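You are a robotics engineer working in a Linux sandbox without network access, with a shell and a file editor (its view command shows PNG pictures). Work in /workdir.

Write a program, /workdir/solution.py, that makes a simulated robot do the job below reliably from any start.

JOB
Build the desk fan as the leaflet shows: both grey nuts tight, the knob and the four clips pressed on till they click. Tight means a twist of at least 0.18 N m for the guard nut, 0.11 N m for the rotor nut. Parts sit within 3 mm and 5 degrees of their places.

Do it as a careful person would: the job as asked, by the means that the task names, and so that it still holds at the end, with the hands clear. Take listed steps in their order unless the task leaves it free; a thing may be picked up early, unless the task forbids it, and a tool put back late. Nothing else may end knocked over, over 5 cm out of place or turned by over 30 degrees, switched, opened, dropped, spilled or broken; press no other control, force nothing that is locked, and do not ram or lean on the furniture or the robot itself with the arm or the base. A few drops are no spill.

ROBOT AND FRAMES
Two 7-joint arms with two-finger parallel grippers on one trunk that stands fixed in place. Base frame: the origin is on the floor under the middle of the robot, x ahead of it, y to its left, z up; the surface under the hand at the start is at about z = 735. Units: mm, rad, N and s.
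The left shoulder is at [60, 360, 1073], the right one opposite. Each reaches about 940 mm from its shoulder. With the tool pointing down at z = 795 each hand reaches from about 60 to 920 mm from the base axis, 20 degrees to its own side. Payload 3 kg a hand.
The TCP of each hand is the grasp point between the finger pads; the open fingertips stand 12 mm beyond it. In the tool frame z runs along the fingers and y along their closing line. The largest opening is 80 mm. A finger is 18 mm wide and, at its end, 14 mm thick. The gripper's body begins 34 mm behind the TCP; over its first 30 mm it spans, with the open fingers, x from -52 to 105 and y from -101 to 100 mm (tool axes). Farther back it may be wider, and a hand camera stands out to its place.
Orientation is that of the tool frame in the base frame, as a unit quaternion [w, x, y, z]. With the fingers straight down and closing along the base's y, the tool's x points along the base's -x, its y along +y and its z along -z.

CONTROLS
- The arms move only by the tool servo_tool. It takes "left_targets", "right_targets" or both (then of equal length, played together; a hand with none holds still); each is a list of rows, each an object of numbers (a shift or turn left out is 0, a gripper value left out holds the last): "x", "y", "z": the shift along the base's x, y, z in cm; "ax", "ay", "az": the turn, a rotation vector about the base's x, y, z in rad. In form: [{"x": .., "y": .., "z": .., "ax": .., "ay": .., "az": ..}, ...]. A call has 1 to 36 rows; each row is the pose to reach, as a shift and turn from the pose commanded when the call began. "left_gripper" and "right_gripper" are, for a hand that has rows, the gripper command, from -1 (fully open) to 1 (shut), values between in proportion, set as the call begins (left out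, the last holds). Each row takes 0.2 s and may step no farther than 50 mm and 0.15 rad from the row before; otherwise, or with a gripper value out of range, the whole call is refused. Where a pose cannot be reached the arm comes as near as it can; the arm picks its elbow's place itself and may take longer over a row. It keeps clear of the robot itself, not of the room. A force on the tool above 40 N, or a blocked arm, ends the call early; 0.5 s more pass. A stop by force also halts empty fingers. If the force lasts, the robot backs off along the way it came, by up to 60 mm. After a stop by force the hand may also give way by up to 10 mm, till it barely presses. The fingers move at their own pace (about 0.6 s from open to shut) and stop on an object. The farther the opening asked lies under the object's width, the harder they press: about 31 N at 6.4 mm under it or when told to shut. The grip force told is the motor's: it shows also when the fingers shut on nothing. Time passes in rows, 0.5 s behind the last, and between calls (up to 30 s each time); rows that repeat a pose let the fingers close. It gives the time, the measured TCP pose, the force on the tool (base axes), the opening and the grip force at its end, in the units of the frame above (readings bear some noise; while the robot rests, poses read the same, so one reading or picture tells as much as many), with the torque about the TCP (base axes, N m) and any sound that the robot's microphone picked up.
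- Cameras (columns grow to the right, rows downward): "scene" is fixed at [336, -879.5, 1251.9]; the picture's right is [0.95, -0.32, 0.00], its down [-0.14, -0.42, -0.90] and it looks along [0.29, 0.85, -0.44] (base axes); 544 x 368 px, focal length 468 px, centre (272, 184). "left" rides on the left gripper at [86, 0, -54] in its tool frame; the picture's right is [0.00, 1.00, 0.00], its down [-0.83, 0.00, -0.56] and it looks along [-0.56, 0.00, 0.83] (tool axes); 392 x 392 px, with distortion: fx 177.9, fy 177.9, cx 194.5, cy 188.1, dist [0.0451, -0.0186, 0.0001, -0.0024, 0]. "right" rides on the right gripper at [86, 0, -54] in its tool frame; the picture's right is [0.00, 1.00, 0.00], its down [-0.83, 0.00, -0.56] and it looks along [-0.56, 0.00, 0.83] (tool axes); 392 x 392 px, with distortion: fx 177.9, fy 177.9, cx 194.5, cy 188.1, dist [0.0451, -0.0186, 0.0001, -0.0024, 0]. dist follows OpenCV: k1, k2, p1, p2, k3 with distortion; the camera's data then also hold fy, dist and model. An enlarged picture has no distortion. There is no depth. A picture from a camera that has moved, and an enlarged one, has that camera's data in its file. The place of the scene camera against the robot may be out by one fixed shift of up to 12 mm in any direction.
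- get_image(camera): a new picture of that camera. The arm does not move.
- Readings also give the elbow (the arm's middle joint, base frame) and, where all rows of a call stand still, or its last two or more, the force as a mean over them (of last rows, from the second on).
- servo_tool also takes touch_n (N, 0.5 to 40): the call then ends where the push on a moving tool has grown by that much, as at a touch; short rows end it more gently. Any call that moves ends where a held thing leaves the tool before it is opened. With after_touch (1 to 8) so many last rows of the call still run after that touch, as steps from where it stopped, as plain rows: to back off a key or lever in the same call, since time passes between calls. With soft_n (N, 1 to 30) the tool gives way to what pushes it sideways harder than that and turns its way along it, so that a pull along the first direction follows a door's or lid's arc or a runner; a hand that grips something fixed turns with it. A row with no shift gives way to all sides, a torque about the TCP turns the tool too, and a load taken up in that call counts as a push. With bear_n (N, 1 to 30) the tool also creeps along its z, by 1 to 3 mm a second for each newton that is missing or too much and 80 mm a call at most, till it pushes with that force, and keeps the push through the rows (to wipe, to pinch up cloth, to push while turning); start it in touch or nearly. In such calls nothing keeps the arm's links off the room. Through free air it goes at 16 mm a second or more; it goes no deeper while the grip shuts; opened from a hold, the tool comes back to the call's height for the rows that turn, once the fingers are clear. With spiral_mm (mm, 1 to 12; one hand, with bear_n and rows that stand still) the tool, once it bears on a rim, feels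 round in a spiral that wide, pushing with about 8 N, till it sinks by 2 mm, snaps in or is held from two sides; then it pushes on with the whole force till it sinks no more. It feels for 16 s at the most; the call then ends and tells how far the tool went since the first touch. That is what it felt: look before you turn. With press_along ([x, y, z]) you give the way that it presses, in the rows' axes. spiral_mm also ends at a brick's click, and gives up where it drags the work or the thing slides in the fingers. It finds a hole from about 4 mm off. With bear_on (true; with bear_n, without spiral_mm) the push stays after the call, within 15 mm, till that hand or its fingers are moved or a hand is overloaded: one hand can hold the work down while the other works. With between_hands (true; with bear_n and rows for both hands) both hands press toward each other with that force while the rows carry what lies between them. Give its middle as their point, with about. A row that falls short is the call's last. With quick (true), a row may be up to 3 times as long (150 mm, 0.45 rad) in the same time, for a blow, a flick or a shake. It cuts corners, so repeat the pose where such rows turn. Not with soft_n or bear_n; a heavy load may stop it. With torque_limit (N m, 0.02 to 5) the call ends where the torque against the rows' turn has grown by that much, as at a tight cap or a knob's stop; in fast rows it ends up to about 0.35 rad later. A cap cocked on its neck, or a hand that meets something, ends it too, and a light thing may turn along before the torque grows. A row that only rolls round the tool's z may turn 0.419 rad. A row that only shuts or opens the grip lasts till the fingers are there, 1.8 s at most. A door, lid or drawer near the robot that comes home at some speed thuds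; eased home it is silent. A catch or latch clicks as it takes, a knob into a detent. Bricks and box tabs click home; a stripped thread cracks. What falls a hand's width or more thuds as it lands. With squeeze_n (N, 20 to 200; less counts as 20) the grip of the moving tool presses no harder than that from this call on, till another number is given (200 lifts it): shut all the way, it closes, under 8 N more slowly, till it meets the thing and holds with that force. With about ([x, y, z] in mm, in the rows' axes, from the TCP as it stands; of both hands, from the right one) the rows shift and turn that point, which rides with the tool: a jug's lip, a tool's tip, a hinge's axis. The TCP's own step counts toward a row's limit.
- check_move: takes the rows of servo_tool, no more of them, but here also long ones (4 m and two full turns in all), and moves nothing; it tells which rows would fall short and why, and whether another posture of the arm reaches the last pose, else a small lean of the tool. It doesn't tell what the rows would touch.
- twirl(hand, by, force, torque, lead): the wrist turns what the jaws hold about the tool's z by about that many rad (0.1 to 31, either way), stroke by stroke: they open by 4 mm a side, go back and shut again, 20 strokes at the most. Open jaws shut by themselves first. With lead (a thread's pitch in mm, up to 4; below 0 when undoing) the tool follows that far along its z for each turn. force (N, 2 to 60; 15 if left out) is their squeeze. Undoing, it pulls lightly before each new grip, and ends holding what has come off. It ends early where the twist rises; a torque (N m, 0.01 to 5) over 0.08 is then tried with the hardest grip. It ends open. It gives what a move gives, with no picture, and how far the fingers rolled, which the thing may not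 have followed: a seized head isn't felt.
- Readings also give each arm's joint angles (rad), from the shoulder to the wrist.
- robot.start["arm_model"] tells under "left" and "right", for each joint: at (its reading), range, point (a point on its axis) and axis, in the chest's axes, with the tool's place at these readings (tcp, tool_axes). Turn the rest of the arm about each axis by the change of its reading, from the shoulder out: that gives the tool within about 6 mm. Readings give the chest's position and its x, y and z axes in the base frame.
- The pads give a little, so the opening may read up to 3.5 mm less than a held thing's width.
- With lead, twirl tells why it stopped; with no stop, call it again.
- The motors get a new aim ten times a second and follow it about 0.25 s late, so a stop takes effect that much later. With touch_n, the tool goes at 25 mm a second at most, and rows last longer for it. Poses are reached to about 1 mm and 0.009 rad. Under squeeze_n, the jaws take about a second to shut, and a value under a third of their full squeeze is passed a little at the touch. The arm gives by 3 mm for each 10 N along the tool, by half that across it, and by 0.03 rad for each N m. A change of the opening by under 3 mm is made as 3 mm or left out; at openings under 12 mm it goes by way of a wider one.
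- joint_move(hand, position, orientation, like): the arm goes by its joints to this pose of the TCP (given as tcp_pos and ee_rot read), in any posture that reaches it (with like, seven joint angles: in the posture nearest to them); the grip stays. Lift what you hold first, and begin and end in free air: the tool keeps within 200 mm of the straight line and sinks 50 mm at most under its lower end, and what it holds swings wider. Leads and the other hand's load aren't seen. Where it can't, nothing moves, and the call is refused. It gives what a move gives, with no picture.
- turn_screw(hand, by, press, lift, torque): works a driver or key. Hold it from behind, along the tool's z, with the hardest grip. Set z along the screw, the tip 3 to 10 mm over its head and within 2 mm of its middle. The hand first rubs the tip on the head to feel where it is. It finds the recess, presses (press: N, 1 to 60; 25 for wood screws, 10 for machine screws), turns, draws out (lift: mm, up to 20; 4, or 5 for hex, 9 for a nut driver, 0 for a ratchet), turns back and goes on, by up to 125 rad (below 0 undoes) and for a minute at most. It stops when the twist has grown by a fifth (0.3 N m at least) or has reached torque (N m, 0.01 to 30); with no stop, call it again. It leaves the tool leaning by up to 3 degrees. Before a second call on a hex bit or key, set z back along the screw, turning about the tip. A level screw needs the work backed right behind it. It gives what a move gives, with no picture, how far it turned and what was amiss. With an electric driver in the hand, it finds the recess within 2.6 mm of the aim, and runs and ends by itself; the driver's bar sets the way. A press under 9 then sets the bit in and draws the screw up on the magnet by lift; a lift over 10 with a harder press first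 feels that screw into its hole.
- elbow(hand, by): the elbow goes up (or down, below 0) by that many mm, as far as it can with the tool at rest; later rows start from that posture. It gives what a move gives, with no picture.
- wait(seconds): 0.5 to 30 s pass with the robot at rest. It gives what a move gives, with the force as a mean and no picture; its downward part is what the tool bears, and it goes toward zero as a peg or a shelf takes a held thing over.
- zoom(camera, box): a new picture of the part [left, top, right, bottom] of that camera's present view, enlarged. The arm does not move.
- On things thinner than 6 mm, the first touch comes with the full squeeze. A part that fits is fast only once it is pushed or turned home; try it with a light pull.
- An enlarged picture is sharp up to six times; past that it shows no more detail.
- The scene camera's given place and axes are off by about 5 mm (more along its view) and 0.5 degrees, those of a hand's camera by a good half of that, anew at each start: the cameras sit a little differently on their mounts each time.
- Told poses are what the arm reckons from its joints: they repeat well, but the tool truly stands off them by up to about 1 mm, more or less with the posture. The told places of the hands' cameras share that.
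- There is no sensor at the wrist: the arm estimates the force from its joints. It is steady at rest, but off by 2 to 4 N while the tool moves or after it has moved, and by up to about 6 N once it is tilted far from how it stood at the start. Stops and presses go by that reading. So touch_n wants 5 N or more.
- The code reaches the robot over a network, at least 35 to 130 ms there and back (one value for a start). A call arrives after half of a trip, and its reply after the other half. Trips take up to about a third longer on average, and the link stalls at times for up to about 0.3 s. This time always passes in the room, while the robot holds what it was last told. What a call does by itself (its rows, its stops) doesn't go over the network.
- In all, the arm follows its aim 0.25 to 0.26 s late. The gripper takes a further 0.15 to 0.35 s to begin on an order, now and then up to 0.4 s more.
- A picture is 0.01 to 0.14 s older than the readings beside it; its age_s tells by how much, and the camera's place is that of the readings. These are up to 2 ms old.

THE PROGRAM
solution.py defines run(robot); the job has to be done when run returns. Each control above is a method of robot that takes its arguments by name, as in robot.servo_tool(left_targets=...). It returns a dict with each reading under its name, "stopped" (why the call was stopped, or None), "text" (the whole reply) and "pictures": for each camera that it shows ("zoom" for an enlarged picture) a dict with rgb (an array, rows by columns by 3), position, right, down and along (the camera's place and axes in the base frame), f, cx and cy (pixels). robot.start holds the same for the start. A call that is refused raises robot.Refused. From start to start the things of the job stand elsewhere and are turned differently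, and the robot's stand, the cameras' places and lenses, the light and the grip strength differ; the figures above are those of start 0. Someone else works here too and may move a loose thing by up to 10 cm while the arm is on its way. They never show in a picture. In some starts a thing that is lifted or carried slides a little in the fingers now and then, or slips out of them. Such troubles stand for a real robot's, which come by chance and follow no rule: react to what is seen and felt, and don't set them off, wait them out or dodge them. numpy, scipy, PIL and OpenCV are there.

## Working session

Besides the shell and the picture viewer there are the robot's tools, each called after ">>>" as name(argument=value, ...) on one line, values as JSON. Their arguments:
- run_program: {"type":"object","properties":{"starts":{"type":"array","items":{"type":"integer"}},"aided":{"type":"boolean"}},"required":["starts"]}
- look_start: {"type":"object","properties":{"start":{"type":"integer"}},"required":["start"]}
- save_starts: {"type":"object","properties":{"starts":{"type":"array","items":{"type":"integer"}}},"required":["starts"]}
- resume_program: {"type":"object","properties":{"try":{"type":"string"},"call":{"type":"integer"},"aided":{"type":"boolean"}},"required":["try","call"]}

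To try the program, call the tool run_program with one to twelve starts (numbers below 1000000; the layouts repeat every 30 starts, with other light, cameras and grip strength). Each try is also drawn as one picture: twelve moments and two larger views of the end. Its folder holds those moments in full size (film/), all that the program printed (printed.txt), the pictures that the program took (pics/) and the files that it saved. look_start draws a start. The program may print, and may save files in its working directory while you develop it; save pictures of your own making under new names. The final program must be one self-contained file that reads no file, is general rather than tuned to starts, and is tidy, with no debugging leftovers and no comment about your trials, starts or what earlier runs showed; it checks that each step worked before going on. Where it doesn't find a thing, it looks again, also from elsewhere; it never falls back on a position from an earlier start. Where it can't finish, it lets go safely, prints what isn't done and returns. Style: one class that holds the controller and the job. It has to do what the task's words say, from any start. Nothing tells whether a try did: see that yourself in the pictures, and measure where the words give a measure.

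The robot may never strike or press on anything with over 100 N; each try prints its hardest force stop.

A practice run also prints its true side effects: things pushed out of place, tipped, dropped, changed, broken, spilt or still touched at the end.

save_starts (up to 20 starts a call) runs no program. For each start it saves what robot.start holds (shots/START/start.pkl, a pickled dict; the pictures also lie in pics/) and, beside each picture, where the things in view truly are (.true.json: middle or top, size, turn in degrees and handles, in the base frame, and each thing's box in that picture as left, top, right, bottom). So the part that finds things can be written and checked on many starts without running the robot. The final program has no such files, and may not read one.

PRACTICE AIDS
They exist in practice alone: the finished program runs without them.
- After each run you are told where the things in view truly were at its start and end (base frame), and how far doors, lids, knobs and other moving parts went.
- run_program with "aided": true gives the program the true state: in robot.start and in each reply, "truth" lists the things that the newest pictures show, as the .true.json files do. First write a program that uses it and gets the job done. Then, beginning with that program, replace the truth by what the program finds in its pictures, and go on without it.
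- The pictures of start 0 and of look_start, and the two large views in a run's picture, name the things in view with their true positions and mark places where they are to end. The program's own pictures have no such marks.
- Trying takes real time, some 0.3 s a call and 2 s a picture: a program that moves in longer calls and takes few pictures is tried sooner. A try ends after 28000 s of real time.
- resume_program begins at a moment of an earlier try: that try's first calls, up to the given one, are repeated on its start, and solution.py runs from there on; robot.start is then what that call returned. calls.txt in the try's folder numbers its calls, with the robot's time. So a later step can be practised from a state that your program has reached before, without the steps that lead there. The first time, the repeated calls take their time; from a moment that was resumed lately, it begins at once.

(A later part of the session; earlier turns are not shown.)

```bash
cd /workdir && cat tools/tr.py tools/around.py | head -40; for s in 100 108 124 125 127 134; do echo "=== $s"; python tools/tr.py 042_start$s "PRINT|HELD bowl|LOWERED bowl|TRUE bowl" 170 | head -30; done
```

```text
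import sys,re,glob
t=open(sorted(glob.glob(f'/workdir/runs/{sys.argv[1]}*/trace.txt'),key=len)[0]).read()
i=t.find('replay ends'); t=t[max(i,0):]
pat=sys.argv[2] if len(sys.argv)>2 else '.'
for l in t.split('\n'):
    if ' zoom ' in l or not re.search(pat,l): continue
    l=re.sub(r"servo_tool |turn\(deg\)|<run|<part\d|'|\.0(?=[,\]\)])","",l); l=re.sub(r"(left|right)_gripper","g",l); l=re.sub(r"(\.\d\d)\d+",r"\1",l); l=re.sub(r" +"," ",l)
    print(l[:int(sys.argv[3]) if len(sys.argv)>3 else 200])
"""lines before the n-th setback of a run: around.py RUN n [before] [after] [regex] [width]"""
import sys,re,subprocess
a=sys.argv+[None]*5
L=subprocess.run(['python','/workdir/tools/tr.py',a[1],'.',a[6] or '200'],capture_output=True,text=True).stdout.split('\n')
L=[l for l in L if l.startswith('PRINT') or re.search(a[5] or '.',l)]
I=[i for i,l in enumerate(L) if l.startswith('PRINT Setback')]
for n in a[2].split(','):
    i=I[int(n)];print('\n'.join(L[max(0,i-int(a[3] or 8)):i+1+int(a[4] or 0)]));print('--')
=== 100
 TRUE bowl guard [374 -23 785] yaw -178 tilt 0
 HELD bowl [ 0.5 98.81 46.37] model [ 0.25 99.47 46.63] tilt 0.4
 TRUE bowl guard [373 -23 914] yaw -178 tilt 0
 HELD bowl [ 0.45 98.51 46.45] model [ 0.5 98.81 46.37] tilt 0.1
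 TRUE bowl guard [ 236 -269 959] yaw -157 tilt 0
 HELD bowl [ 0.46 98.76 46.71] model [ 0.45 98.51 46.45] tilt 0.3
 TRUE bowl guard [ 354 -214 958] yaw -157 tilt 1
 HELD bowl [ 0.55 98.58 46.62] model [ 0.46 98.76 46.71] tilt 0.0
 TRUE bowl guard [ 353 -213 902] yaw -157 tilt 0
 HELD bowl [ 0.59 98.48 46.66] model [ 0.55 98.58 46.62] tilt 0.1
 TRUE bowl guard [ 353 -213 885] yaw -157 tilt 0
 HELD bowl [ 0.82 98.82 46.29] model [ 0.59 98.48 46.66] tilt 0.4
 LOWERED bowl True [ 0.11 -0.04 125.05]
PRINT Setback at 297 s: the part slipped out of the fingers.
 TRUE bowl guard [ 353 -214 885] yaw -163 tilt 0
 TRUE bowl guard [ 351 -218 885] yaw -163 tilt 0
PRINT Setback at 523 s: the rotor nut isnt on the fan.
 TRUE bowl guard [ 349 -221 885] yaw -176 tilt 0
PRINT The fan is built.
=== 108
 TRUE bowl guard [556 220 760] yaw 56 tilt 0
PRINT Setback at 133 s: the bowl isnt where it was.
 TRUE bowl guard [556 220 784] yaw 56 tilt 0
 HELD bowl [ 0.39 -98.59 46.96] model [ -0.21 -99.29 47.18] tilt 0.6
 TRUE bowl guard [555 219 913] yaw 56 tilt 0
 HELD bowl [ 0.27 -98.51 47.13] model [ 0.39 -98.59 46.96] tilt 0.0
 TRUE bowl guard [322 -85 958] yaw 45 tilt 0
 HELD bowl [ 0.22 -98.83 47.65] model [ 0.27 -98.51 47.13] tilt 0.5
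 TRUE bowl guard [421 0 959] yaw 45 tilt 0
 HELD bowl [ 0.42 -98.37 47.32] model [ 0.22 -98.83 47.65] tilt 0.3
 TRUE bowl guard [420 0 902] yaw 45 tilt 0
 HELD bowl [ 0.42 -98.36 47.44] model [ 0.42 -98.37 47.32] tilt 0.2
 TRUE bowl guard [420 0 885] yaw 45 tilt 0
 HELD bowl [ 0.53 -98.71 46.68] model [ 0.42 -98.36 47.44] tilt 0.4
 LOWERED bowl True [ 0.06 0.19 125.02]
 TRUE bowl guard [420 0 885] yaw 40 tilt 0
PRINT The fan is built.
=== 124
 TRUE bowl guard [618 162 785] yaw -76 tilt 0
 HELD bowl [ -0.03 -98.42 47.18] model [ -0.36 -98.72 47.05] tilt 0.4
 TRUE bowl guard [618 162 906] yaw -75 tilt 1
 HELD bowl [ 0.86 -97.71 48.07] model [ -0.03 -98.42 47.18] tilt 1.3
PRINT Setback at 129 s: the bowl sits badly in the fingers.
 TRUE bowl guard [617 160 760] yaw -79 tilt 0
 TRUE bowl guard [617 160 784] yaw -79 tilt 0
 HELD bowl [ 0.94 98.32 46.6 ] model [ 0.78 98.49 46.03] tilt 0.3
 TRUE bowl guard [618 160 914] yaw -79 tilt 0
 HELD bowl [ 0.84 98.61 46.89] model [ 0.94 98.32 46.6 ] tilt 0.2
 TRUE bowl guard [516 -88 959] yaw -46 tilt 0
 HELD bowl [-0.36 98.31 46.93] model [ 0.84 98.61 46.89] tilt 0.2
 TRUE bowl guard [419 -1 958] yaw -45 tilt 1
 HELD bowl [-0.55 98.59 47.15] model [-0.36 98.31 46.93] tilt 0.2
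 TRUE bowl guard [418 -1 902] yaw -45 tilt 0
 HELD bowl [-0.52 98.46 47.12] model [-0.55 98.59 47.15] tilt 0.1
 TRUE bowl guard [419 -1 889] yaw -45 tilt 2
 HELD bowl [-0.05 99.56 44.61] model [-0.52 98.46 47.12] tilt 1.3
 LOWERED bowl False [ 0.83 -0.59 126.76]
 TRUE bowl guard [419 -1 894] yaw -45 tilt 0
 HELD bowl [-0.2 98.66 46.45] model [-0.52 98.46 47.12] tilt 0.3
 TRUE bowl guard [418 -1 885] yaw -44 tilt 1
 HELD bowl [ 0.42 98.63 46.23] model [-0.2 98.66 46.45] tilt 0.1
 LOWERED bowl True [ -0.25 0.26 125.2 ]
 TRUE bowl guard [418 1 885] yaw -55 tilt 0
 TRUE bowl guard [419 3 885] yaw -59 tilt 0
PRINT The fan is built.
=== 125
PRINT Setback at 86 s: the knob has slid in the fingers.
 TRUE bowl guard [499 173 785] yaw 40 tilt 0
 HELD bowl [ -0.14 -98.53 47.03] model [ -0.76 -98.93 47.04] tilt 0.3
 TRUE bowl guard [499 174 913] yaw 40 tilt 0
 HELD bowl [ -0.2 -98.28 47.15] model [ -0.14 -98.53 47.03] tilt 0.1
 TRUE bowl guard [320 -85 958] yaw 44 tilt 0
 HELD bowl [ 0.24 -98.46 47.33] model [ -0.2 -98.28 47.15] tilt 0.2
 TRUE bowl guard [420 0 959] yaw 45 tilt 0
 HELD bowl [ 0.23 -98.49 47.33] model [ 0.24 -98.46 47.33] tilt 0.1
 TRUE bowl guard [419 1 902] yaw 45 tilt 0
 HELD bowl [ 0.16 -98.52 47.52] model [ 0.23 -98.49 47.33] tilt 0.1
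 TRUE bowl guard [419 0 885] yaw 44 tilt 0
 HELD bowl [ 0.1 -98.82 46.72] model [ 0.16 -98.52 47.52] tilt 0.4
 LOWERED bowl True [ 0.05 -0.33 124.44]
 TRUE bowl guard [421 4 885] yaw 36 tilt 0
PRINT Setback at 389 s: the spacer isnt where it was.
 TRUE bowl guard [419 4 885] yaw 36 tilt 0 rel [-1.02 1.13 51.61]
PRINT Setback at 810 s: the clip slipped out of the fingers.
PRINT The fan is built.
=== 127
 TRUE bowl guard [543 200 784] yaw 33 tilt 0
 HELD bowl [ -0.53 -98.77 46.54] model [ 0.19 -99.25 46.04] tilt 0.5
 TRUE bowl guard [540 200 907] yaw 32 tilt 1
 HELD bowl [ 0.04 -100.01 45.18] model [ -0.53 -98.77 46.54] tilt 1.1
PRINT Setback at 137 s: the bowl sits badly in the fingers.
 TRUE bowl guard [543 202 760] yaw 11 tilt 0
 TRUE bowl guard [454 230 760] yaw 11 tilt 0
PRINT Setback at 197 s: the bowl isnt where it was.
 TRUE bowl guard [454 231 784] yaw 11 tilt 0
 HELD bowl [ -0.59 -98.73 46.83] model [ -0.27 -99.84 45.98] tilt 0.2
 TRUE bowl guard [454 230 912] yaw 11 tilt 1
 HELD bowl [ -0.91 -98.6 47.18] model [ -0.59 -98.73 46.83] tilt 0.1
 TRUE bowl guard [315 -81 959] yaw -45 tilt 0
 HELD bowl [ -0.72 -98.69 47.18] model [ -0.91 -98.6 47.18] tilt 0.4
 TRUE bowl guard [412 6 959] yaw -45 tilt 0
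 HELD bowl [ -0.74 -98.6 47.07] model [ -0.72 -98.69 47.18] tilt 0.1
 TRUE bowl guard [412 6 903] yaw -45 tilt 0
 HELD bowl [ -0.62 -98.47 47.23] model [ -0.74 -98.6 47.07] tilt 0.1
 TRUE bowl guard [412 6 885] yaw -45 tilt 0
 HELD bowl [ -0.54 -98.8 46.46] model [ -0.62 -98.47 47.23] tilt 0.6
 LOWERED bowl True [ 0.47 -0.01 124.31]
 TRUE bowl guard [411 6 885] yaw -57 tilt 0
PRINT The fan is built.
=== 134
PRINT Setback at 60 s: the stand slipped out of the fingers.
PRINT Setback at 142 s: the knob isnt where it was.
 TRUE bowl guard [569 176 785] yaw -76 tilt 0
 HELD bowl [ -0.4 -98.71 46.64] model [ 0.56 -99.32 46.29] tilt 0.0
 TRUE bowl guard [569 176 913] yaw -76 tilt 0
 HELD bowl [ -0.77 -98.82 46.94] model [ -0.4 -98.71 46.64] tilt 0.2
 TRUE bowl guard [505 -99 959] yaw -46 tilt 0
 HELD bowl [ 0.38 -98.65 47.07] model [ -0.77 -98.82 46.94] tilt 0.4
 TRUE bowl guard [421 2 959] yaw -45 tilt 0
 HELD bowl [ 0.35 -98.63 47.03] model [ 0.38 -98.65 47.07] tilt 0.3
 TRUE bowl guard [421 2 901] yaw -46 tilt 0
 HELD bowl [ 0.46 -98.51 47.05] model [ 0.35 -98.63 47.03] tilt 0.0
 TRUE bowl guard [420 1 885] yaw -45 tilt 1
 HELD bowl [ 0.55 -98.81 46.44] model [ 0.46 -98.51 47.05] tilt 0.3
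 LOWERED bowl True [ -0.35 -0.35 125.03]
 TRUE bowl guard [422 3 885] yaw -55 tilt 0
PRINT The fan is built.
```

View /workdir/runs/042_start125/film.png

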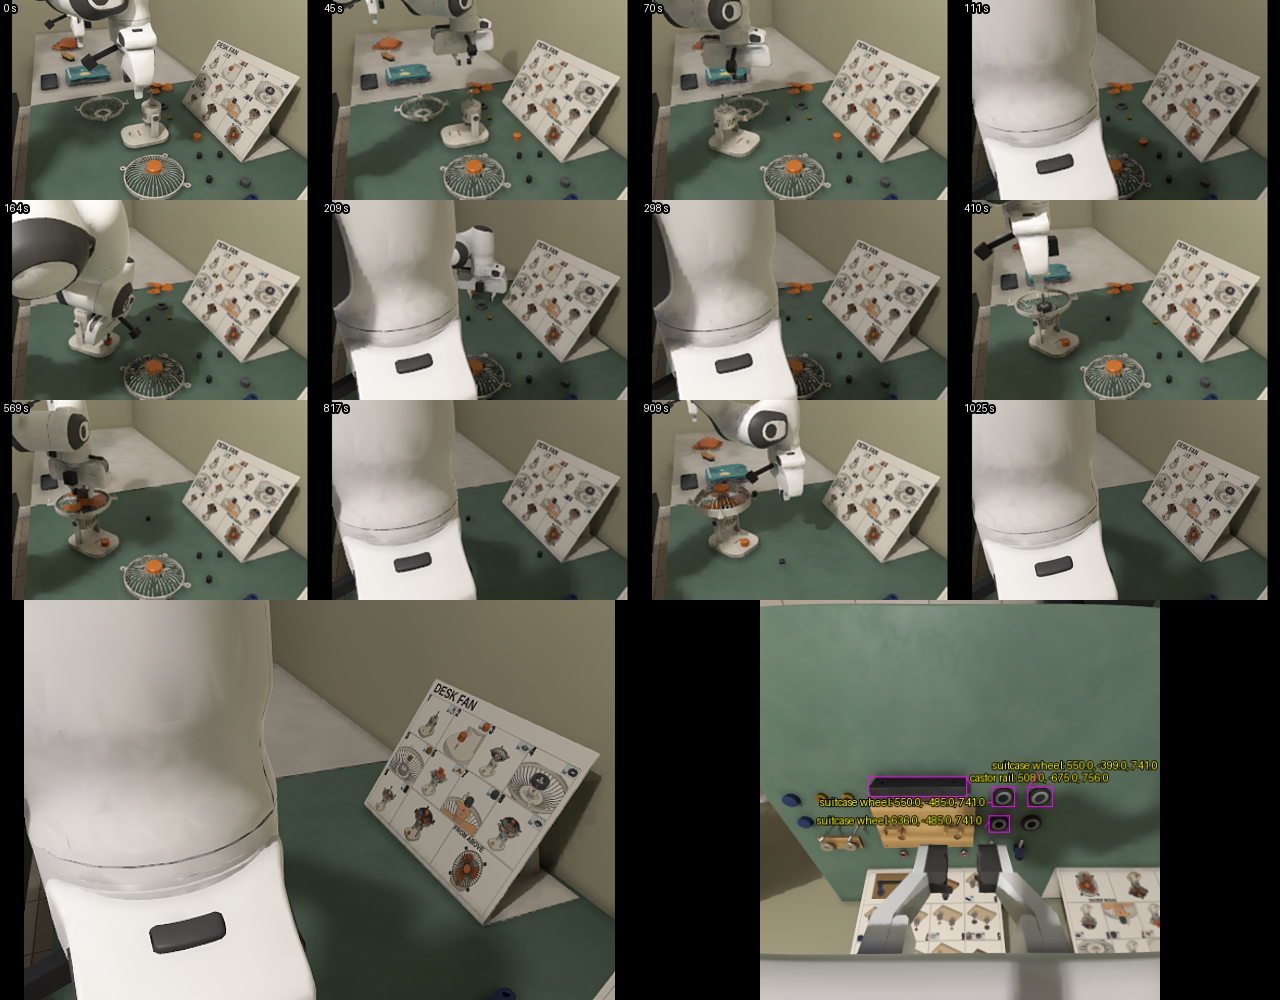

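```bash
cd /workdir && python tools/around.py 042_start100 0 7 6 . 250; python tools/around.py 042_start100 1 14 0 . 220; python tools/tr.py 042_start100 "TWISTS|HEIGHT|TRUE rotor nut" 170
```

```text
c169 t=292.3 l n=1 roll<twists<twists | [352.4, -213, 885.5] F [0.9, -0.1, 0.1] M [0.02, -0.18, -0.05] w 62.7 0.1 | 
c170 t=293.0 l n=1 roll<twists<twists | [352.4, -212.9, 885.4] F [0.5, 0.3, 0.5] M [0, -0.19, -0.06] w 62.7 0.1 | 
c171 t=293.8 l n=1 roll<twists<twists | [352.4, -212.9, 885.4] F [0.8, -0.1, 0.5] M [-0.01, -0.1, -0.08] w 62.7 0.0 | 
c172 t=294.6 l n=1 roll<twists<twists | [352.3, -213, 885.4] F [0.3, -0.1, 0.8] M [0, -0.2, -0.07] w 62.7 0.1 | 
c173 t=295.3 l n=1 roll<twists<twists | [352.1, -213, 885.5] F [-0.9, -0.2, 0.9] M [-0.03, -0.28, -0.07] w 62.7 0.1 | 
 TWISTS {} [-0.08 -0.05 -0.07 -0.05 -0.06 -0.08 -0.07 -0.07] mean -0.07
c174 t=296.6 l n=5 {g: 1.0} tighten<fit<<module> | [353.4, -214.3, 888.1] F [2, -1.2, 0] M [0.15, -0.04, -0.12] w 7.8 39.3 | STOP stopped in row 1 (left hand): the held thing left the tool; the commanded pose is now the measured one | 
PRINT Setback at 297 s: the part slipped out of the fingers.
c175 t=298.6 l n=4 {g: 0.40} let_go<<module><_run_code | [351.8, -214.3, 887.6] F [-1.3, 0, -0.1] M [0.14, -0.25, -0.05] w 23.9 0.0 | 
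c176 t=300.0 l n=4 lift<let_go<<module> | [352, -214.4, 927.4] F [-0.1, -0.1, -0.9] M [-0.06, -0.15, -0.11] w 23.9 0.0 | 
c177 t=304.4 l n=15 {g: -1.0} travel<survey_views<survey | [399.5, 200.3, 1060.3] F [0.1, -0.3, 0.2] M [-0.02, -0.14, -0.07] w 79.8 0.1 | 
 TRUE fan stand [ 378 -206 826] yaw 107 tilt 0
 TRUE bowl guard [ 353 -214 885] yaw -163 tilt 0
 TRUE speed knob [ 429 -191 763] yaw -55 tilt 0
--
c326 t=518.6 r n=2 lower_onto<lower_onto<offer | [353.7, -214.8, 934.7] F [-1, 0.4, -0.2] M [-0.12, 0.05, 0.05] w 27.0 39.1 | 
c327 t=519.9 r n=8 {touch_n: 7} lower_onto<lower_onto<offer | [352, -216.2, 930.9] F [-4.3, -2.9, -0.8] M [0.09, -0.16, 0.03] w 27.0 39.0 | STOP stopped in row 4 (right hand): touch | 
 LOWERED rotor nut True [ -1.51 -1.28 180.6 ]
c328 t=522.2 r n=4 {g: -0.12} release<put_on<fit | [351.8, -216.3, 931.3] F [-1, 0.6, -0.3] M [-0.12, 0.06, 0] w 45.0 0.1 | 
c329 t=523.4 r n=3 lift<release<put_on | [353.5, -215.6, 981.9] F [-0.3, -0.6, -1.8] M [0.07, -0.01, -0.04] w 45.0 0.2 | 
 TRUE fan stand [ 375 -210 826] yaw 107 tilt 0
 TRUE bowl guard [ 351 -218 885] yaw -163 tilt 0
 TRUE shaft spacer [ 352 -217 880] yaw 125 tilt 0
 TRUE fan rotor [ 355 -219 896] yaw 13 tilt 0
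 TRUE speed knob [ 426 -194 763] yaw -55 tilt 0
 TRUE guard nut [ 351 -217 870] yaw -85 tilt 0
 TRUE rotor nut [ 351 -217 923] yaw -172 tilt 0
 fit089 height_on_fan<height_on_fan rotor nut at [ 353.07 -215.04 909.37] moved [-0.01 -0.06 -0.63] [ 0. -0. -0.] support 0.32
 HEIGHT rotor nut None
PRINT Setback at 523 s: the rotor nut isnt on the fan.
--
 HEIGHT knob 0.77
 HEIGHT knob -0.44
 HEIGHT bowl 0.98
 HEIGHT guard nut 7.25
 TWISTS {} [-0.08 -0.05 -0.07 -0.05 -0.06 -0.08 -0.07 -0.07] mean -0.07
 HEIGHT guard nut -0.28
 TWISTS {} [-0.02 0.04 -0.06 -0.07 0.07 -0.1 -0.08 -0.11] mean -0.04
 TWISTS {bear_n: 8} [0.22 0.31 0.5 0.42 0.25] mean 0.37
 HEIGHT guard nut -0.66
 HEIGHT spacer -0.30
 HEIGHT rotor -0.20
 TRUE rotor nut [ 588 -186 768] yaw 110 tilt 0 rel [1.1 0.5 7.1]
 TRUE rotor nut [ 555 -190 928] yaw 110 tilt 0 rel [0.7 0.42 7.1 ]
 TRUE rotor nut [ 438 -205 974] yaw -178 tilt 1 rel [0.28 0.2 6.9 ]
 TRUE rotor nut [ 353 -215 942] yaw -178 tilt 0 rel [0.35 0.46 7. ]
 TRUE rotor nut [ 351 -217 923] yaw -172 tilt 0
 HEIGHT rotor nut None
 HEIGHT rotor nut 7.31
 TWISTS {} [-0.13 0.01 -0.06 -0.15 -0.05 -0.08 -0.07 -0.06] mean -0.07
 TWISTS {bear_n: 3} [0.02 0.13 0.42 0.36 0.42] mean 0.33
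 TRUE rotor nut [ 349 -221 916] yaw 176 tilt 0
 HEIGHT rotor nut -0.49
 HEIGHT dome 0.05
 HEIGHT clip 1.81
 HEIGHT clip -0.10
 HEIGHT clip 1.46
 HEIGHT clip 0.23
 HEIGHT clip 2.32
 HEIGHT clip 0.23
 HEIGHT clip 1.78
 HEIGHT clip 0.02
```

```bash
cd /workdir && python tools/around.py 042_start125 2 5 12 "TRUE|HELD|SURVEY|SEEN|STOP|HEIGHT" 200; python tools/tr.py 042_start125 "HEIGHT|snap" 60 | tail -18;  python tools/around.py 042_start134 0 4 8 "TRUE|HELD|SURVEY|SEEN|STOP|HEIGHT" 260
```

```text
 HEIGHT clip -0.29
 HELD clip [ 2.69 -0.02 17.11] model [-0.1 0. 17.1] tilt 1.7
 TRUE guard clip [ 706 -305 769] yaw -119 tilt 0 rel [ 0.02 -0.07 8. ]
 HELD clip [ 2.71 -0.16 17.11] model [-0.1 0. 17.1] tilt 2.0
c519 t=810.2 r n=15 bring_near<put_on<fit | [553.9, -139.9, 791.9] F [0.1, 1.1, -0.1] M [-0.24, 0.14, -0.16] w 0.0 25.3 | STOP stopped in row 10 (right hand): the held thing left the tool; the command
PRINT Setback at 810 s: the clip slipped out of the fingers.
 TRUE guard clip [653 62 744] yaw 11 tilt 0
 TRUE guard clip [ 555 -166 743] yaw -99 tilt 90
SURVEY [(stand, 420, 5), (clip, 652, 62), (clip, 792, -222), (clip, 552, -167)]
 SEEN clip topples 0 -> 1 yaw -0.16 support 0.98
 HELD clip [ 2.28 -0.02 17.26] model [ 1.56 0. 17.36] tilt 0.4
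 TRUE guard clip [652 62 769] yaw 11 tilt 0 rel [-0.57 0.29 8.48]
 HELD clip [ 1.95 0.06 17.31] model [ 1.56 0. 17.36] tilt 0.3
 TRUE guard clip [613 52 926] yaw 11 tilt 0 rel [-0.49 0.93 8.57]
 HELD clip [ 2.28 0.06 17.26] model [ 1.56 0. 17.36] tilt 0.3
 TRUE guard clip [423 18 977] yaw 45 tilt 9 rel [-0.14 0.09 8.3 ]
 TRUE guard clip [439 102 943] yaw 45 tilt 0 rel [-0.91 0.02 8.74]
 HELD clip [ 1.94 0.14 17.3 ] model [ 1.56 0. 17.36] tilt 0.4
--
 HEIGHT spacer -0.41
 HEIGHT rotor -0.19
 HEIGHT rotor nut 7.28
 HEIGHT rotor nut -1.63
 HEIGHT rotor nut -1.65
 HEIGHT dome -1.00
 HEIGHT clip 0.57
c506 t=790.7 r n=6 {bear_n: 26, press_along: [0, 0, -1]} pre
 HEIGHT clip -0.29
 HEIGHT clip 1.20
c569 t=887.6 l n=6 {bear_n: 20, press_along: [0, 0, -1]} pre
 HEIGHT clip 0.09
 HEIGHT clip 0.13
c596 t=928.0 r n=6 {bear_n: 20, press_along: [0, 0, -1]} pre
 HEIGHT clip -0.62
 HEIGHT clip 0.27
c646 t=1016.5 r n=6 {bear_n: 20, press_along: [0, 0, -1]} pr
 HEIGHT clip -1.03
SURVEY [(stand, 690, -62), (bowl, 567, 177), (dome, 537, -257), (rotor, 912, 190), (guard nut, 790, -150), (knob, 790, -82), (spacer, 715, 50), (rotor nut, 775, 87), (clip, 720, -185), (clip, 732, -247), (clip, 845, 22), (clip, 800, -277)]
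c45 t=60.4 r n=20 travel<set_down<site_stand | [457, -9.3, 926.6] F [0.8, -1.8, -1.9] M [0.32, 0.38, 0.16] w 0.0 27.3 | STOP stopped in row 16 (right hand): the held thing left the tool; the commanded pose is now the measured one | 
PRINT Setback at 60 s: the stand slipped out of the fingers.
 TRUE fan stand [503 -44 826] yaw 4 tilt 0
SURVEY [(stand, 502, -17), (bowl, 567, 177), (dome, 537, -257), (rotor, 912, 190), (guard nut, 792, -150), (knob, 790, -82), (spacer, 715, 50), (rotor nut, 775, 87), (clip, 720, -185), (clip, 732, -247), (clip, 845, 22), (clip, 800, -277)]
 TRUE fan stand [438 -16 826] yaw 45 tilt 0
 TRUE speed knob [750 -21 743] yaw 53 tilt 0
PRINT Setback at 142 s: the knob isnt where it was.
SURVEY [(stand, 420, 1), (bowl, 567, 177), (dome, 537, -257), (rotor, 912, 190), (guard nut, 792, -150), (knob, 750, -20), (spacer, 715, 50), (rotor nut, 777, 87), (clip, 720, -185), (clip, 845, 22), (clip, 732, -247), (clip, 800, -277)]
 HELD knob [ 2.13 0.09 16.35] model [ 3.16 0. 16.06] tilt 0.5
 TRUE speed knob [750 -21 767] yaw 53 tilt 0 rel [ 0.6 -0.78 8.99]
--
```

```bash
cd /workdir && cat build.py src/core.py
```

```text
import sys,glob
files=[a for a in sys.argv[1:] if ':' not in a]
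t='\n\n'.join(open('/workdir/'+f).read().rstrip('\n')+'\n' for f in files)
for a in sys.argv[1:]:
    if ':' in a:
        r,n=a.split(':');t+=f"REPLAY=({glob.glob('/workdir/runs/'+r+'*')[0]!r},{n})\n"
compile(t,'s','exec');open('/workdir/solution.py','w').write(t);print('built')
import collections
import contextlib
import copy
import functools
import itertools
import math
from types import SimpleNamespace

import cv2
import numpy as np
from scipy.ndimage import minimum_filter1d
from scipy.spatial.transform import Rotation

TABLE = 735.0
UP = np.array([0.0, 0.0, 1.0])
DOWN = np.diag([-1.0, 1.0, -1.0])
MOUNT_AT = np.array([86.0, 0.0, -54.0])
MOUNT_AXES = Rotation.from_euler("zy", [90.0, -34.22], degrees=True).as_matrix()

# Kinds of edge: weights on the change of log colour from the inside outwards.
ANY, LIGHT, DARK, ORANGE, ON_MAT = range(5)
EDGE_WEIGHTS = np.array([[0, 0, 0], [-.5, -.1, -.4], [.33, .33, .33], [-.7, .3, .4], [-1.5, 2, -.5]])


def turn(vector):
    return Rotation.from_rotvec(vector).as_matrix()


def turn_of(matrix):
    return Rotation.from_matrix(matrix).as_rotvec()


def spin(angle):
    return turn([0.0, 0.0, angle])


def heading(angle):
    return np.array([math.cos(angle), math.sin(angle), 0.0])


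def unit(vectors):
    return vectors / np.linalg.norm(vectors, axis=-1, keepdims=True)


def square_to(vectors, axes):
    """The directions of these vectors, with their parts along the axes taken away."""
    return unit(vectors - axes * np.sum(vectors * axes, axis=-1, keepdims=True))


def wrapped(angle):
    return (angle + math.pi) % (2 * math.pi) - math.pi


def pose(at, axes=None):
    return SimpleNamespace(at=np.array(at, float), axes=np.eye(3) if axes is None else axes)


def place(frame, points):
    """Points of a frame, in that frame's parent."""
    return frame.at + np.asarray(points, float) @ frame.axes.T


def within(frame, points):
    """Points of a frame's parent, in that frame."""
    return (np.asarray(points, float) - frame.at) @ frame.axes


def chain(outer, inner):
    return pose(place(outer, inner.at), outer.axes @ inner.axes)


def inverse(frame):
    return pose(-frame.at @ frame.axes, frame.axes.T)


def yaw_of(frame):
    return math.atan2(frame.axes[1, 0], frame.axes[0, 0])


def tilt_of(frame):
    return math.acos(np.clip(frame.axes[2, 2], -1, 1))


def make_view(picture, camera):
    """A picture with its camera's pose, and its smoothed log colours."""
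    smooth = cv2.GaussianBlur(picture["rgb"].astype(np.float32), (0, 0), 0.9)
    return SimpleNamespace(at=camera.at, axes=camera.axes, f=picture["f"], rgb=picture["rgb"],
                           centre=np.array([picture["cx"], picture["cy"]]) - 0.5,
                           log=np.log(smooth + 12.0))


def project(view, points):
    local = within(view, points)
    return view.centre + view.f * local[..., :2] / np.maximum(local[..., 2:], 1.0)


def sample(image, pixels):
    grid = pixels.reshape(pixels.shape[0], -1, 2).astype(np.float32)
    values = cv2.remap(image, grid, None, cv2.INTER_LINEAR, borderMode=cv2.BORDER_REPLICATE)
    return values.reshape(pixels.shape[:-1] + image.shape[2:])


def in_sight(view, pixels, margin=3):
    rows, columns = view.rgb.shape[:2]
    return np.all((pixels > margin) & (pixels < np.array([columns, rows]) - 1 - margin), -1)


# An edge is an array of rows: point (3), tangent (3), kind.  Seen from the camera,
# the thing lies to the left of the tangent.
def line(start, end, kind, count=12):
    start, end = np.array(start, float), np.array(end, float)
    points = start + np.linspace(0, 1, count)[:, None] * (end - start)
    tangent = (end - start) / np.linalg.norm(end - start)
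    return np.column_stack([points, np.tile(tangent, (count, 1)), np.full(count, kind)])


def ring(radius, z, kind, count=48, centre=(0.0, 0.0), hole=False):
    a = np.linspace(0, 2 * math.pi, count, endpoint=False)
    way = -1.0 if hole else 1.0
    return np.column_stack([centre[0] + radius * np.cos(a), centre[1] + radius * np.sin(a),
                            np.full(count, z), -way * np.sin(a), way * np.cos(a),
                            np.zeros(count), np.full(count, kind)])


def solid(profile, centre=(0.0, 0.0)):
    """Surface points of a round body, from its (radius, z) profile."""
    return np.vstack([ring(radius, z, ANY, 72, centre)[:, :3] for radius, z in profile])


def silhouette(view, frame, points, kind, count=64):
    """The outline of the convex body that these points of the frame span."""
    pixels = project(view, place(frame, points))
    order = cv2.convexHull(pixels.astype(np.float32), clockwise=True, returnPoints=False)[:, 0]
    order = np.append(order, order[0])
    run = np.append(0, np.cumsum(np.linalg.norm(np.diff(pixels[order], axis=0), axis=1)))
    stops = (np.arange(count) + 0.5) * run[-1] / count

    def along(where):
        return np.column_stack([np.interp(where % run[-1], run, points[order, k]) for k in range(3)])

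    tangents = along(stops + run[-1] / 300) - along(stops - run[-1] / 300)
    tangents /= np.linalg.norm(tangents, axis=1, keepdims=True) + 1e-9
    return np.column_stack([along(stops), tangents, np.full(count, kind)])


def edge_pixels(view, frame, edge):
    """Where an edge's points show, and its outward normals there."""
    pixels = project(view, place(frame, edge[:, :3]))
    step = project(view, place(frame, edge[:, :3] + 0.05 * edge[:, 3:6])) - pixels
    step /= np.linalg.norm(step, axis=1, keepdims=True) + 1e-9
    return pixels, np.column_stack([-step[:, 1], step[:, 0]])


def edge_strength(view, pixels, normals, kinds, reach):
    """The strength of each point's kind of edge, pixel by pixel along its normal."""
    across = np.arange(-reach - 2, reach + 3)[None, :, None, None] * normals[:, None, None]
    sideways = np.arange(-2, 3)[None, None, :, None] * (normals[:, ::-1] * [1, -1])[:, None, None]
    colours = sample(view.log, pixels[:, None, None] + across + sideways).mean(2)
    change = colours[:, 2:] - colours[:, :-2]
    signed = np.einsum("nsc,nc->ns", change, EDGE_WEIGHTS[kinds])
    return np.where((kinds == ANY)[:, None], np.linalg.norm(change, axis=2) / 1.7, signed)


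def find_edges(view, pixels, normals, kinds, reach):
    """How far along its normal each point's edge lies, and whether there is one."""
    strength = edge_strength(view, pixels, normals, kinds, reach)
    middle, before, after = strength[:, 1:-1], strength[:, :-2], strength[:, 2:]
    offsets = np.arange(-reach, reach + 1)
    peaks = np.where((middle >= before) & (middle > after), np.minimum(middle, 0.25 + 0.2 * middle), 0)
    best = np.argmax(peaks * (1 - 0.5 * (offsets / reach) ** 2), axis=1)
    rows = np.arange(len(best))
    a, b, c = before[rows, best], middle[rows, best], after[rows, best]
    found = peaks[rows, best] > 0.025
    return offsets[best] + np.where(found, 0.5 * (a - c) / np.minimum(a - 2 * b + c, -1e-6), 0), found


def nudged(frame, step):
    return pose(frame.at + step[:3], turn(step[3:]) @ frame.axes)


def fit_pose(views, outline, guess, freedom, reaches=(4.0, 2.5, 1.5, 1.0, 0.7, 0.7)):
    """Lay a model's edges on those of the pictures.

    outline(view, frame) gives the edges that the view should show, freedom how far the
    three shifts and three turns may stray from the guess, and reaches how far (mm) each
    round searches.  The result also holds its support: the share of the edges found.
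    """
    freedom = np.array(freedom, float) + 1e-5
    total = np.zeros(6)
    frame, support = guess, 0.0
    for reach_mm in reaches:
        slopes, misses, scales, hits = [], [], [], []
        for view in views:
            edge = outline(view, frame)
            pixels, normals = edge_pixels(view, frame, edge)
            seen = in_sight(view, pixels)
            if seen.sum() < 4:
                continue
            edge, pixels, normals = edge[seen], pixels[seen], normals[seen]
            per_mm = view.f / np.median(within(view, place(frame, edge[:, :3]))[:, 2])
            reach = max(3, int(round(reach_mm * per_mm)))
            miss, found = find_edges(view, pixels, normals, edge[:, 6].astype(int), reach)
            moved = [project(view, place(nudged(frame, nudge), edge[:, :3])) for nudge in 1e-3 * np.eye(6)]
            slopes.append(np.column_stack([np.sum((m - pixels) * normals, 1) * 1e3 for m in moved])[found])
            misses.append(miss[found])
            scales.append(np.tile([max(1.0, reach / 4), max(1.5, 0.4 * per_mm)], (found.sum(), 1)))
            hits.append(len(found))
        if not hits or sum(map(len, misses)) < 8:
            support = 0.0
            break
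        slope, miss, scale = np.vstack(slopes), np.concatenate(misses), np.vstack(scales)
        step = np.zeros(6)
        for widen in (4.0, 2.0, 1.4, 1.0, 1.0, 1.0):
            weight = 0.15 / (1 + ((miss - slope @ step) / (widen * scale[:, 0])) ** 2) ** 2
            step = np.linalg.solve(slope.T @ (slope * weight[:, None]) + np.diag(freedom ** -2),
                                   slope.T @ (weight * miss) - total * freedom ** -2)
        total += step
        frame = nudged(guess, total)
        support = np.sum(np.abs(miss - slope @ step) < scale[:, 1]) / sum(hits)
    return SimpleNamespace(at=frame.at, axes=frame.axes, support=float(support))


def shift_scores(view, frame, edge, shifts, slack):
    """How well an edge lies on the picture under each of these shifts, give or take slack mm."""
    points = place(frame, edge[:, :3])
    normals = edge_pixels(view, frame, edge)[1]
    gap = max(1.5, slack * view.f / np.median(within(view, points)[:, 2]))
    smooth = cv2.GaussianBlur(view.log, (0, 0), gap / 2)
    pixels = project(view, points[None] + shifts[:, None])
    change = sample(smooth, pixels + gap * normals) - sample(smooth, pixels - gap * normals)
    kinds = edge[:, 6].astype(int)
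    strength = np.where(kinds == ANY, np.linalg.norm(change, axis=2) / 1.7,
                        np.einsum("snc,nc->sn", change, EDGE_WEIGHTS[kinds]))
    return np.mean(np.tanh(strength / 0.3) * in_sight(view, pixels), axis=1)


def lattice(extents, step):
    """Shifts that fill a box of these half sizes."""
    ranges = [step * np.arange(-int(extent / step), int(extent / step) + 1) for extent in extents]
    return np.stack(np.meshgrid(*ranges, indexing="ij"), -1).reshape(-1, 3)


def search_pose(views, outline, guess, shifts, slack, yaws=(0.0,), tilts=((0.0, 0.0, 0.0),)):
    """The guess, moved by the shift, the yaw and the tilt under which its edges fit best."""
    frames = [pose(guess.at, turn(tilt) @ guess.axes @ spin(yaw)) for tilt in tilts for yaw in yaws]
    scores = np.array([sum(shift_scores(view, frame, outline(view, frame), shifts, slack) for view in views)
                       for frame in frames])
    turn_index, shift_index = np.unravel_index(np.argmax(scores), scores.shape)
    return pose(guess.at + shifts[shift_index], frames[turn_index].axes)
```

```bash
cd /workdir && cat src/models.py src/survey.py
```

```text
# Outlines of a finger, as the hand's camera sees it with the jaws shut.
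FINGER_EDGES = np.array([
    [[7.52, 8.3, 10.79, 7.43, 2.5, 10.7], [8.91, 9.4, -4.53, 8.82, 9.45, 7.85],
     [-6.75, 8.04, -5.85, 7.46, 8.03, -5.87], [-8.55, 2.0, -5.42, -8.64, 7.0, -5.5],
     [9.25, 14.15, -4.55, 8.75, 14.35, 7.47], [9.82, 22.34, -17.13, 8.99, 16.11, -6.56]],
    [[7.42, -2.5, 10.64, 7.49, -8.3, 10.75], [8.74, -9.4, 7.85, 8.78, -9.43, -4.54],
     [7.46, -7.96, -5.85, -6.75, -7.93, -5.85], [-8.66, -7.0, -5.5, -8.57, -2.0, -5.41],
     [8.43, -14.44, 7.45, 8.65, -14.44, -4.58], [8.82, -16.17, -6.51, 9.84, -22.24, -17.19]]])

# Round bodies: their radius up to the shoulder, that of their top face, and that of the bore, which may go through.
Round = collections.namedtuple("Round", "radius face bottom shoulder top bore through")
ROUND = {
    "knob": Round(13.9, 13.5, 0.0, 14.0, 15.9, 3.2, False),
    "guard nut": Round(24.5, 24.3, 0.0, 9.5, 11.0, 14.3, True),
    "spacer": Round(8.9, 8.6, 0.0, 7.5, 9.0, 4.6, True),
    "rotor": Round(20.0, 18.8, 0.0, 21.0, 22.0, 4.6, True),
    "rotor nut": Round(14.0, 12.9, 0.0, 12.0, 16.0, 4.2, False),
    "dome": Round(23.0, 21.0, 35.0, 45.4, 47.0, 0.0, False),
    "clip": Round(7.75, 7.45, 0.0, 16.6, 17.5, 3.0, False),
}
# The rings (radius, z) that show round the fan's axis from above, once this part is on.
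CROWNS = {
    "bowl": [(4, 180), (13.4, 141), (35, 129)],
    "guard nut": [(4, 180), (14.3, 140), (24.5, 140)],
    "spacer": [(4, 180), (8.8, 150), (14.3, 140), (24.5, 140)],
    "rotor": [(4.3, 176), (19.4, 172)],
    "rotor nut": [(13.4, 188), (19.4, 172)],
}
PIN = np.array([78.0, 0.0, 31.0])
PEGS = np.array([99.0 * heading(math.pi / 4 + k * math.pi / 2) for k in range(4)])


def finger_edge(side, width):
    shift = np.array([0.0, side * width / 2, 0.0])
    kinds = (DARK, DARK, DARK, DARK, ANY, ANY)
    return np.vstack([line(ends[:3] + shift, ends[3:] + shift, kind, 14)
                      for ends, kind in zip(FINGER_EDGES[(1 - side) // 2], kinds)])


def turned(edge, angle):
    axes = spin(angle)
    return np.column_stack([edge[:, :3] @ axes.T, edge[:, 3:6] @ axes.T, edge[:, 6]])


def square(half, z, kind, hole=False):
    way = -1.0 if hole else 1.0
    side = line([half, way * (2 - half), z], [half, way * (half - 2), z], kind, 10)
    return np.vstack([turned(side, k * math.pi / 2) for k in range(4)])


def post(view, frame, profile, centre, kind, count=32):
    """The outline of a round post, without its foot."""
    edge = silhouette(view, frame, solid(profile, centre), kind, count)
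    return edge[edge[:, 2] > profile[0][1] + 0.1]


def profile_of(name):
    body = ROUND[name]
    return [(body.radius, body.bottom), (body.radius, body.shoulder), (body.face, body.top)]


def middle_height(name, tilt):
    """How high the middle of a small part is when it rests on the mat with this tilt."""
    return ROUND[name].radius * abs(math.sin(tilt)) + ROUND[name].top / 2 * abs(math.cos(tilt))


def toppled_pose(name, topples):
    """A small part's own frame after so many quarter turns toward -x, in the frame of its place on the mat."""
    axes = turn([0, -topples * math.pi / 2, 0])
    return pose(middle_height(name, topples * math.pi / 2) * UP - axes[:, 2] * ROUND[name].top / 2, axes)


def toppled_outline(name, topples, kind):
    points = place(toppled_pose(name, topples), solid(profile_of(name)))
    rings = [ring(ROUND[name].bore, ROUND[name].top, ANY, 16)] * (topples == 2)
    return lambda view, frame: np.vstack([silhouette(view, frame, points, kind)] + rings)


def bore_shows(view, name, frame, z):
    """Whether the end of a small part at this height of its own frame has a dark hole."""
    def brightness(radius):
        return np.median(sample(view.log, project(view, place(frame, ring(radius, z, ANY)[None, :, :3]))).mean(-1))
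    return brightness(0.45 * ROUND[name].bore) < brightness(ROUND[name].bore + 2.5) - 0.2


def round_outline(name, kind=ANY):
    _, face, _, _, top, bore, through = ROUND[name]
    profile = profile_of(name)
    rings = [ring(face, top, ANY, 32)] + [ring(bore, top, ANY, 32)] * through

    def outline(view, frame):
        if name in ("rotor", "dome"):
            return np.vstack([post(view, frame, profile, (0, 0), kind, 64)] + rings)
        return np.vstack([silhouette(view, frame, solid(profile), kind)] + rings)
    return outline


def base_points():
    corners = [(65, 20), (-15, 20), (-15, -20), (65, -20)]
    return np.array([np.array([x, y, z]) + (40 - inset) * heading(a + k * math.pi / 2)
                     for inset, z in ((0, 2), (0, 14), (1.2, 16.8), (4, 18))
                     for k, (x, y) in enumerate(corners) for a in np.linspace(0, math.pi / 2, 5)])


def base_outline(view, frame):
    return silhouette(view, frame, base_points(), ON_MAT, 120)


def pin_outline(view, frame):
    return np.vstack([post(view, frame, [(3, 20), (3, 27.5), (2.2, 31)], PIN[:2], ANY),
                      ring(2.2, 31, ANY, 16, PIN[:2])])


def shaft_outline(view, frame):
    return np.vstack([post(view, frame, [(4, 174), (4, 180.3), (3, 182)], (0, 0), ANY),
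                      ring(3, 182, ANY, 24)])


def head_outline(view, frame):
    head = post(view, frame, [(33, 112), (33, 122), (32.1, 124.1), (30, 125)], (0, 0), LIGHT, 64)
    return np.vstack([shaft_outline(view, frame), head, square(16, 128, ANY), ring(13.4, 141, ANY)])


def crown_outline(name):
    rings = np.vstack([ring(radius, z, ANY) for radius, z in CROWNS[name]])
    return lambda view, frame: rings


def stand_outline(view, frame):
    return np.vstack([base_outline(view, frame), head_outline(view, frame)])


def plate_outline(view, frame):
    return np.vstack([ring(35, 4, LIGHT), square(16.6, 4, ANY, hole=True)])


def peg_outline(view, frame):
    """A peg from straight above; the frame lies where its clip will sit."""
    return silhouette(view, frame, solid([(2.6, 0), (2.6, 8), (1.8, 11)]), LIGHT, 32)


def peg_in_eyelet_outline(view, frame):
    return np.vstack([peg_outline(view, frame), ring(4.5, -1, LIGHT, 32, hole=True), ring(8.65, -1, ANY, 32)])


def tab_outline(view, frame):
    block = np.array([[x, y, z] for x in (80, 107) for y in (-8, 8) for z in (30, 34)], float)
    edges = [silhouette(view, frame, block @ spin(math.pi / 4 + k * math.pi / 2).T, LIGHT, 32) for k in range(4)]
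    edge = np.vstack(edges)
    return edge[np.hypot(edge[:, 0], edge[:, 1]) > 89]


def rim_outline(view, frame):
    return np.vstack([silhouette(view, frame, solid([(86, 24), (86, 34)]), LIGHT, 96), tab_outline(view, frame)])


def bowl_outline(view, frame):
    return np.vstack([rim_outline(view, frame), plate_outline(view, frame)])


def eyelet_outline(view, frame):
    edges = []
    for centre in PEGS[:, :2]:
        outer = silhouette(view, frame, solid([(8.65, 0), (8.65, 4)], centre), LIGHT, 28)
        edges += [outer[np.hypot(outer[:, 0], outer[:, 1]) > 97], ring(3.8, 4, ANY, 14, centre, hole=True)]
    return np.vstack(edges)


def dome_outline(view, frame):
    return np.vstack([round_outline("dome", ORANGE)(view, frame), eyelet_outline(view, frame)])


def outline_of(name, topples=0, kind=ANY):
    if topples:
        return toppled_outline(name, topples, kind)
    return {"stand": stand_outline, "bowl": bowl_outline, "dome": dome_outline}.get(name) or round_outline(name, kind)


def bare_guard_outline(name):
    """A guard's outline without what shows its yaw."""
    def outline(view, frame):
        if name == "bowl":
            return np.vstack([silhouette(view, frame, solid([(86, 24), (86, 34)]), LIGHT), ring(35, 4, LIGHT, 24)])
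        return np.vstack([silhouette(view, frame, solid([(86, 0), (86, 4)]), LIGHT, 32),
                          round_outline("dome", ORANGE)(view, frame)[::2]])
    return outline


def fit_askew(views, name, guess, extents, lean, clearance=0.0):
    """The pose of a part that lies within these extents of a guess, but so far clear of it, and leans by up to this angle."""
    guard, orange = name in ("bowl", "dome"), name in ("rotor", "spacer")
    rough = bare_guard_outline(name) if guard else round_outline(name, ORANGE if orange else DARK)
    step = 4.0 if guard else 3.0 if lean else 1.5
    tilts = [tilt for tilt in lattice((lean, lean, 0), 0.12 if guard else 0.24) if np.linalg.norm(tilt) <= lean]
    shifts = lattice(extents, step)
    seen = search_pose(views, rough, guess, shifts[np.hypot(*shifts.T[:2]) >= clearance], 0.7 * step, tilts=tilts)
    seen = fit_pose(views, rough, seen, [4, 4, 4 if lean else 1, .03 + lean / 3, .03 + lean / 3, 0], (1.5 * step, step, 2, 1.2))
    if guard:
        seen = search_pose(views, outline_of(name), seen, np.zeros((1, 3)), 1.5, np.arange(-.8, .8, .02))
    return fit_pose(views, outline_of(name), seen, [2, 2, 2, .04, .04, .04 * guard], (2.5, 1.5, 1, .7, .6))


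def sights_of(name):
    """What to look at to measure a thing: points of it, and how wide a view of each."""
    if name == "stand":
        return [((25, 0, 10), 110), ((0, 0, 135), 40), ((0, 0, 178), 14)]
    if name == "bowl":
        return [((0, 0, 20), 120), ((0, 0, 0), 45)]
    if name == "dome":
        return [((0, 0, 40), 38)] + [(peg + 2 * UP, 24) for peg in PEGS]
    return [((0, 0, ROUND[name].top / 2), ROUND[name].radius + 16)]
# The table is mapped on a grid of cells; CELLS holds their x and y.
CELL = 2.5
CELLS = np.stack(np.meshgrid(np.arange(150, 1150, CELL), np.arange(-700, 700, CELL), indexing="ij"), -1)
SOLID, ORANGE_TINT, BRASS_TINT, GREY_TINT, BARE = range(5)
HUE_WEIGHTS = np.array([[-.7, 1, -.3], [1, 0, -1], [1, -1, 0], [.33, .33, .33]], np.float32)


def ramp(values, low, high):
    return np.clip((values - low) / (high - low), 0, 1)


def mat_hue(views):
    """The usual greenness, warmth, redness and brightness of the mat in these views."""
    hues = np.vstack([view.log[::4, ::4].reshape(-1, 3) for view in views]) @ HUE_WEIGHTS.T
    return np.median(hues[hues[:, 0] > 0.55 * np.percentile(hues[:, 0], 85)], axis=0)


def tints(view, mat):
    """For each pixel: how far it is not mat, orange, brass and dark grey."""
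    green, warm, _, bright = np.moveaxis(view.log @ HUE_WEIGHTS.T - mat.astype(np.float32), -1, 0)
    neutral, yellow = ramp(-green, 0.04, 0.11), ramp(warm, 0.3, 0.55)
    redness = -green / np.maximum(warm, 0.3)
    brass, orange = yellow * ramp(-redness, -0.2, -0.12), yellow * ramp(-np.abs(redness - 0.3), -0.18, -0.1)
    grey = neutral * ramp(-np.abs(warm), -0.4, -0.25) * ramp(-bright, -0.65, -0.4)
    solid_share = np.maximum(neutral, ramp(np.abs(warm), 0.3, 0.55))
    return np.dstack([cv2.dilate(solid_share, np.ones((3, 3))), orange, brass, grey])


def overhead(views, z):
    """Maps of what all views agree stands at this height over the table."""
    points = np.dstack([CELLS, np.full(CELLS.shape[:2], TABLE + z)])
    bare, colours = np.zeros(CELLS.shape[:2], np.float32), np.zeros((*CELLS.shape[:2], 4), np.float32)
    for view in views:
        pixels = project(view, points)
        tint, seen = sample(view.tints, pixels), in_sight(view, pixels, 1)
        bare = np.maximum(bare, (1 - tint[..., SOLID]) * seen)
        colours = np.maximum(colours, tint * seen[..., None])
    return np.dstack([colours * (1 - bare[..., None]), bare])


def leaflet_distances(views):
    """For each cell: how far it is from where a leaflet or the wall rises."""
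    points = np.dstack([CELLS, np.full(CELLS.shape[:2], TABLE)])
    balance = np.zeros(CELLS.shape[:2], np.float32)
    for view in views:
        pixels = project(view, points)
        balance += (sample(view.tints, pixels)[..., SOLID] - 0.55) * in_sight(view, pixels, 1)
    covered = cv2.morphologyEx((balance >= 0).astype(np.uint8), cv2.MORPH_CLOSE, np.ones((5, 5)))
    covered = cv2.morphologyEx(covered, cv2.MORPH_OPEN, np.ones((41, 41)))
    foot = CELLS[-1, 0, 0] - CELL * np.cumprod(covered[::-1], axis=0).sum(0)
    before = CELLS[..., 0] < np.where((foot > 700) & (foot < minimum_filter1d(foot, 17) + 12), foot, 1100.0)
    return CELL * cv2.distanceTransform(before.astype(np.uint8), cv2.DIST_L2, 5)


def mat_cells(level):
    """The cells of the mat that nothing covers."""
    bare = cv2.morphologyEx((level[..., BARE] > 0.5).astype(np.uint8), cv2.MORPH_CLOSE, np.ones((2, 2)))
    labels = cv2.connectedComponents(bare)[1]
    return labels == 1 + np.argmax(np.bincount(labels.ravel(), minlength=2)[1:])


def band(inner, outer, centre=(0.0, 0.0)):
    """Points that fill a flat ring."""
    points = lattice((outer, outer, 0), 1.0)[:, :2]
    return points[(np.hypot(*points.T) >= inner) & (np.hypot(*points.T) <= outer)] + centre


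def blade_band(middle, half_angle):
    """Points that fill three sectors of the rotor's disc."""
    points = band(25, 64)
    return points[np.abs(wrapped(3 * (np.arctan2(points[:, 1], points[:, 0]) - middle))) < 3 * half_angle]


def base_band(inner, outer):
    """Points that lie this far outside the foot of the stand."""
    points = lattice((140, 140, 0), 2.0)[:, :2]
    beyond = np.hypot(*np.maximum(np.abs(points - (25, 0)) - (40, 20), 0).T) - 40
    return points[(beyond >= inner) & (beyond <= outer)]


TABS = np.vstack([band(0, 7, peg[:2]) for peg in PEGS])
# What a thing looks like from above: terms of tint, height and points.
PATTERNS = {
    "stand": [(SOLID, 10, base_band(-12, -4)), (BARE, 10, base_band(6, 13)), (SOLID, 115, band(15, 28)),
              (SOLID, 140, band(0, 14)), (SOLID, 165, band(0, 3))],
    "fan": [(SOLID, 155, band(82, 86)), (BARE, 155, band(92, 97)), (SOLID, 115, band(15, 28)), (SOLID, 155, TABS)],
    "bowl": [(SOLID, 30, band(82, 86)), (BARE, 30, band(92, 97)), (SOLID, 6, band(25, 33)), (BARE, 6, band(0, 12)),
             (SOLID, 30, TABS)],
    "dome": [(SOLID, 6, band(82, 86)), (BARE, 6, band(92, 97)), (ORANGE_TINT, 44, band(0, 19)), (SOLID, 6, TABS)],
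    "rotor": [(ORANGE_TINT, 10, band(0, 19)), (ORANGE_TINT, 10, blade_band(0, 0.48)), (BARE, 10, blade_band(math.pi / 3, 0.4))],
    "knob": [(ORANGE_TINT, 16, band(0, 11)), (BARE, 16, band(18, 22))],
    "guard nut": [(GREY_TINT, 10, band(16, 23)), (BARE, 10, band(7, 11)), (BARE, 10, band(29, 33))],
    "spacer": [(BRASS_TINT, 6, band(0, 8)), (BARE, 6, band(13, 17))],
    "rotor nut": [(GREY_TINT, 16, band(8, 12)), (GREY_TINT, 16, band(0, 8)), (BARE, 16, band(18, 22))],
    "clip": [(GREY_TINT, 16, band(0, 6)), (BARE, 16, band(11, 14)), (BARE, 10, band(14, 22))],
}
SYMMETRY = {"stand": 2 * math.pi, "fan": math.pi / 2, "bowl": math.pi / 2, "dome": math.pi / 2, "rotor": 2 * math.pi / 3}


def match(levels, name):
    """For each cell: how well the thing's pattern fits there, and at which yaw."""
    best, best_yaw = np.zeros(CELLS.shape[:2], np.float32), np.zeros(CELLS.shape[:2])
    for yaw in np.arange(0, SYMMETRY.get(name, 0.1), 0.1):
        score = 1.0
        for tint, z, points in PATTERNS[name]:
            points = points @ spin(yaw)[:2, :2].T / CELL
            half = int(np.abs(points).max()) + 1.5
            kernel = np.histogram2d(*points.T, bins=int(2 * half), range=[[-half, half]] * 2)[0] / len(points)
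            share = cv2.filter2D(levels(z)[..., tint], -1, kernel, borderType=cv2.BORDER_CONSTANT)
            score = score * share ** (2 if tint == BARE and half < 15 else 1)
        best_yaw[score > best] = yaw
        best = np.maximum(best, score)
    return best, best_yaw


def cell_distances(point):
    return np.linalg.norm(CELLS - point[:2], axis=2)


def cell_of(points):
    """The indices of the cells nearest to these points."""
    steps = np.clip(np.rint((points[..., :2] - CELLS[0, 0]) / CELL), 0, np.array(CELLS.shape[:2]) - 1).astype(int)
    return steps[..., 0], steps[..., 1]


def best_cell(scores):
    return np.unravel_index(np.argmax(scores), scores.shape)
```

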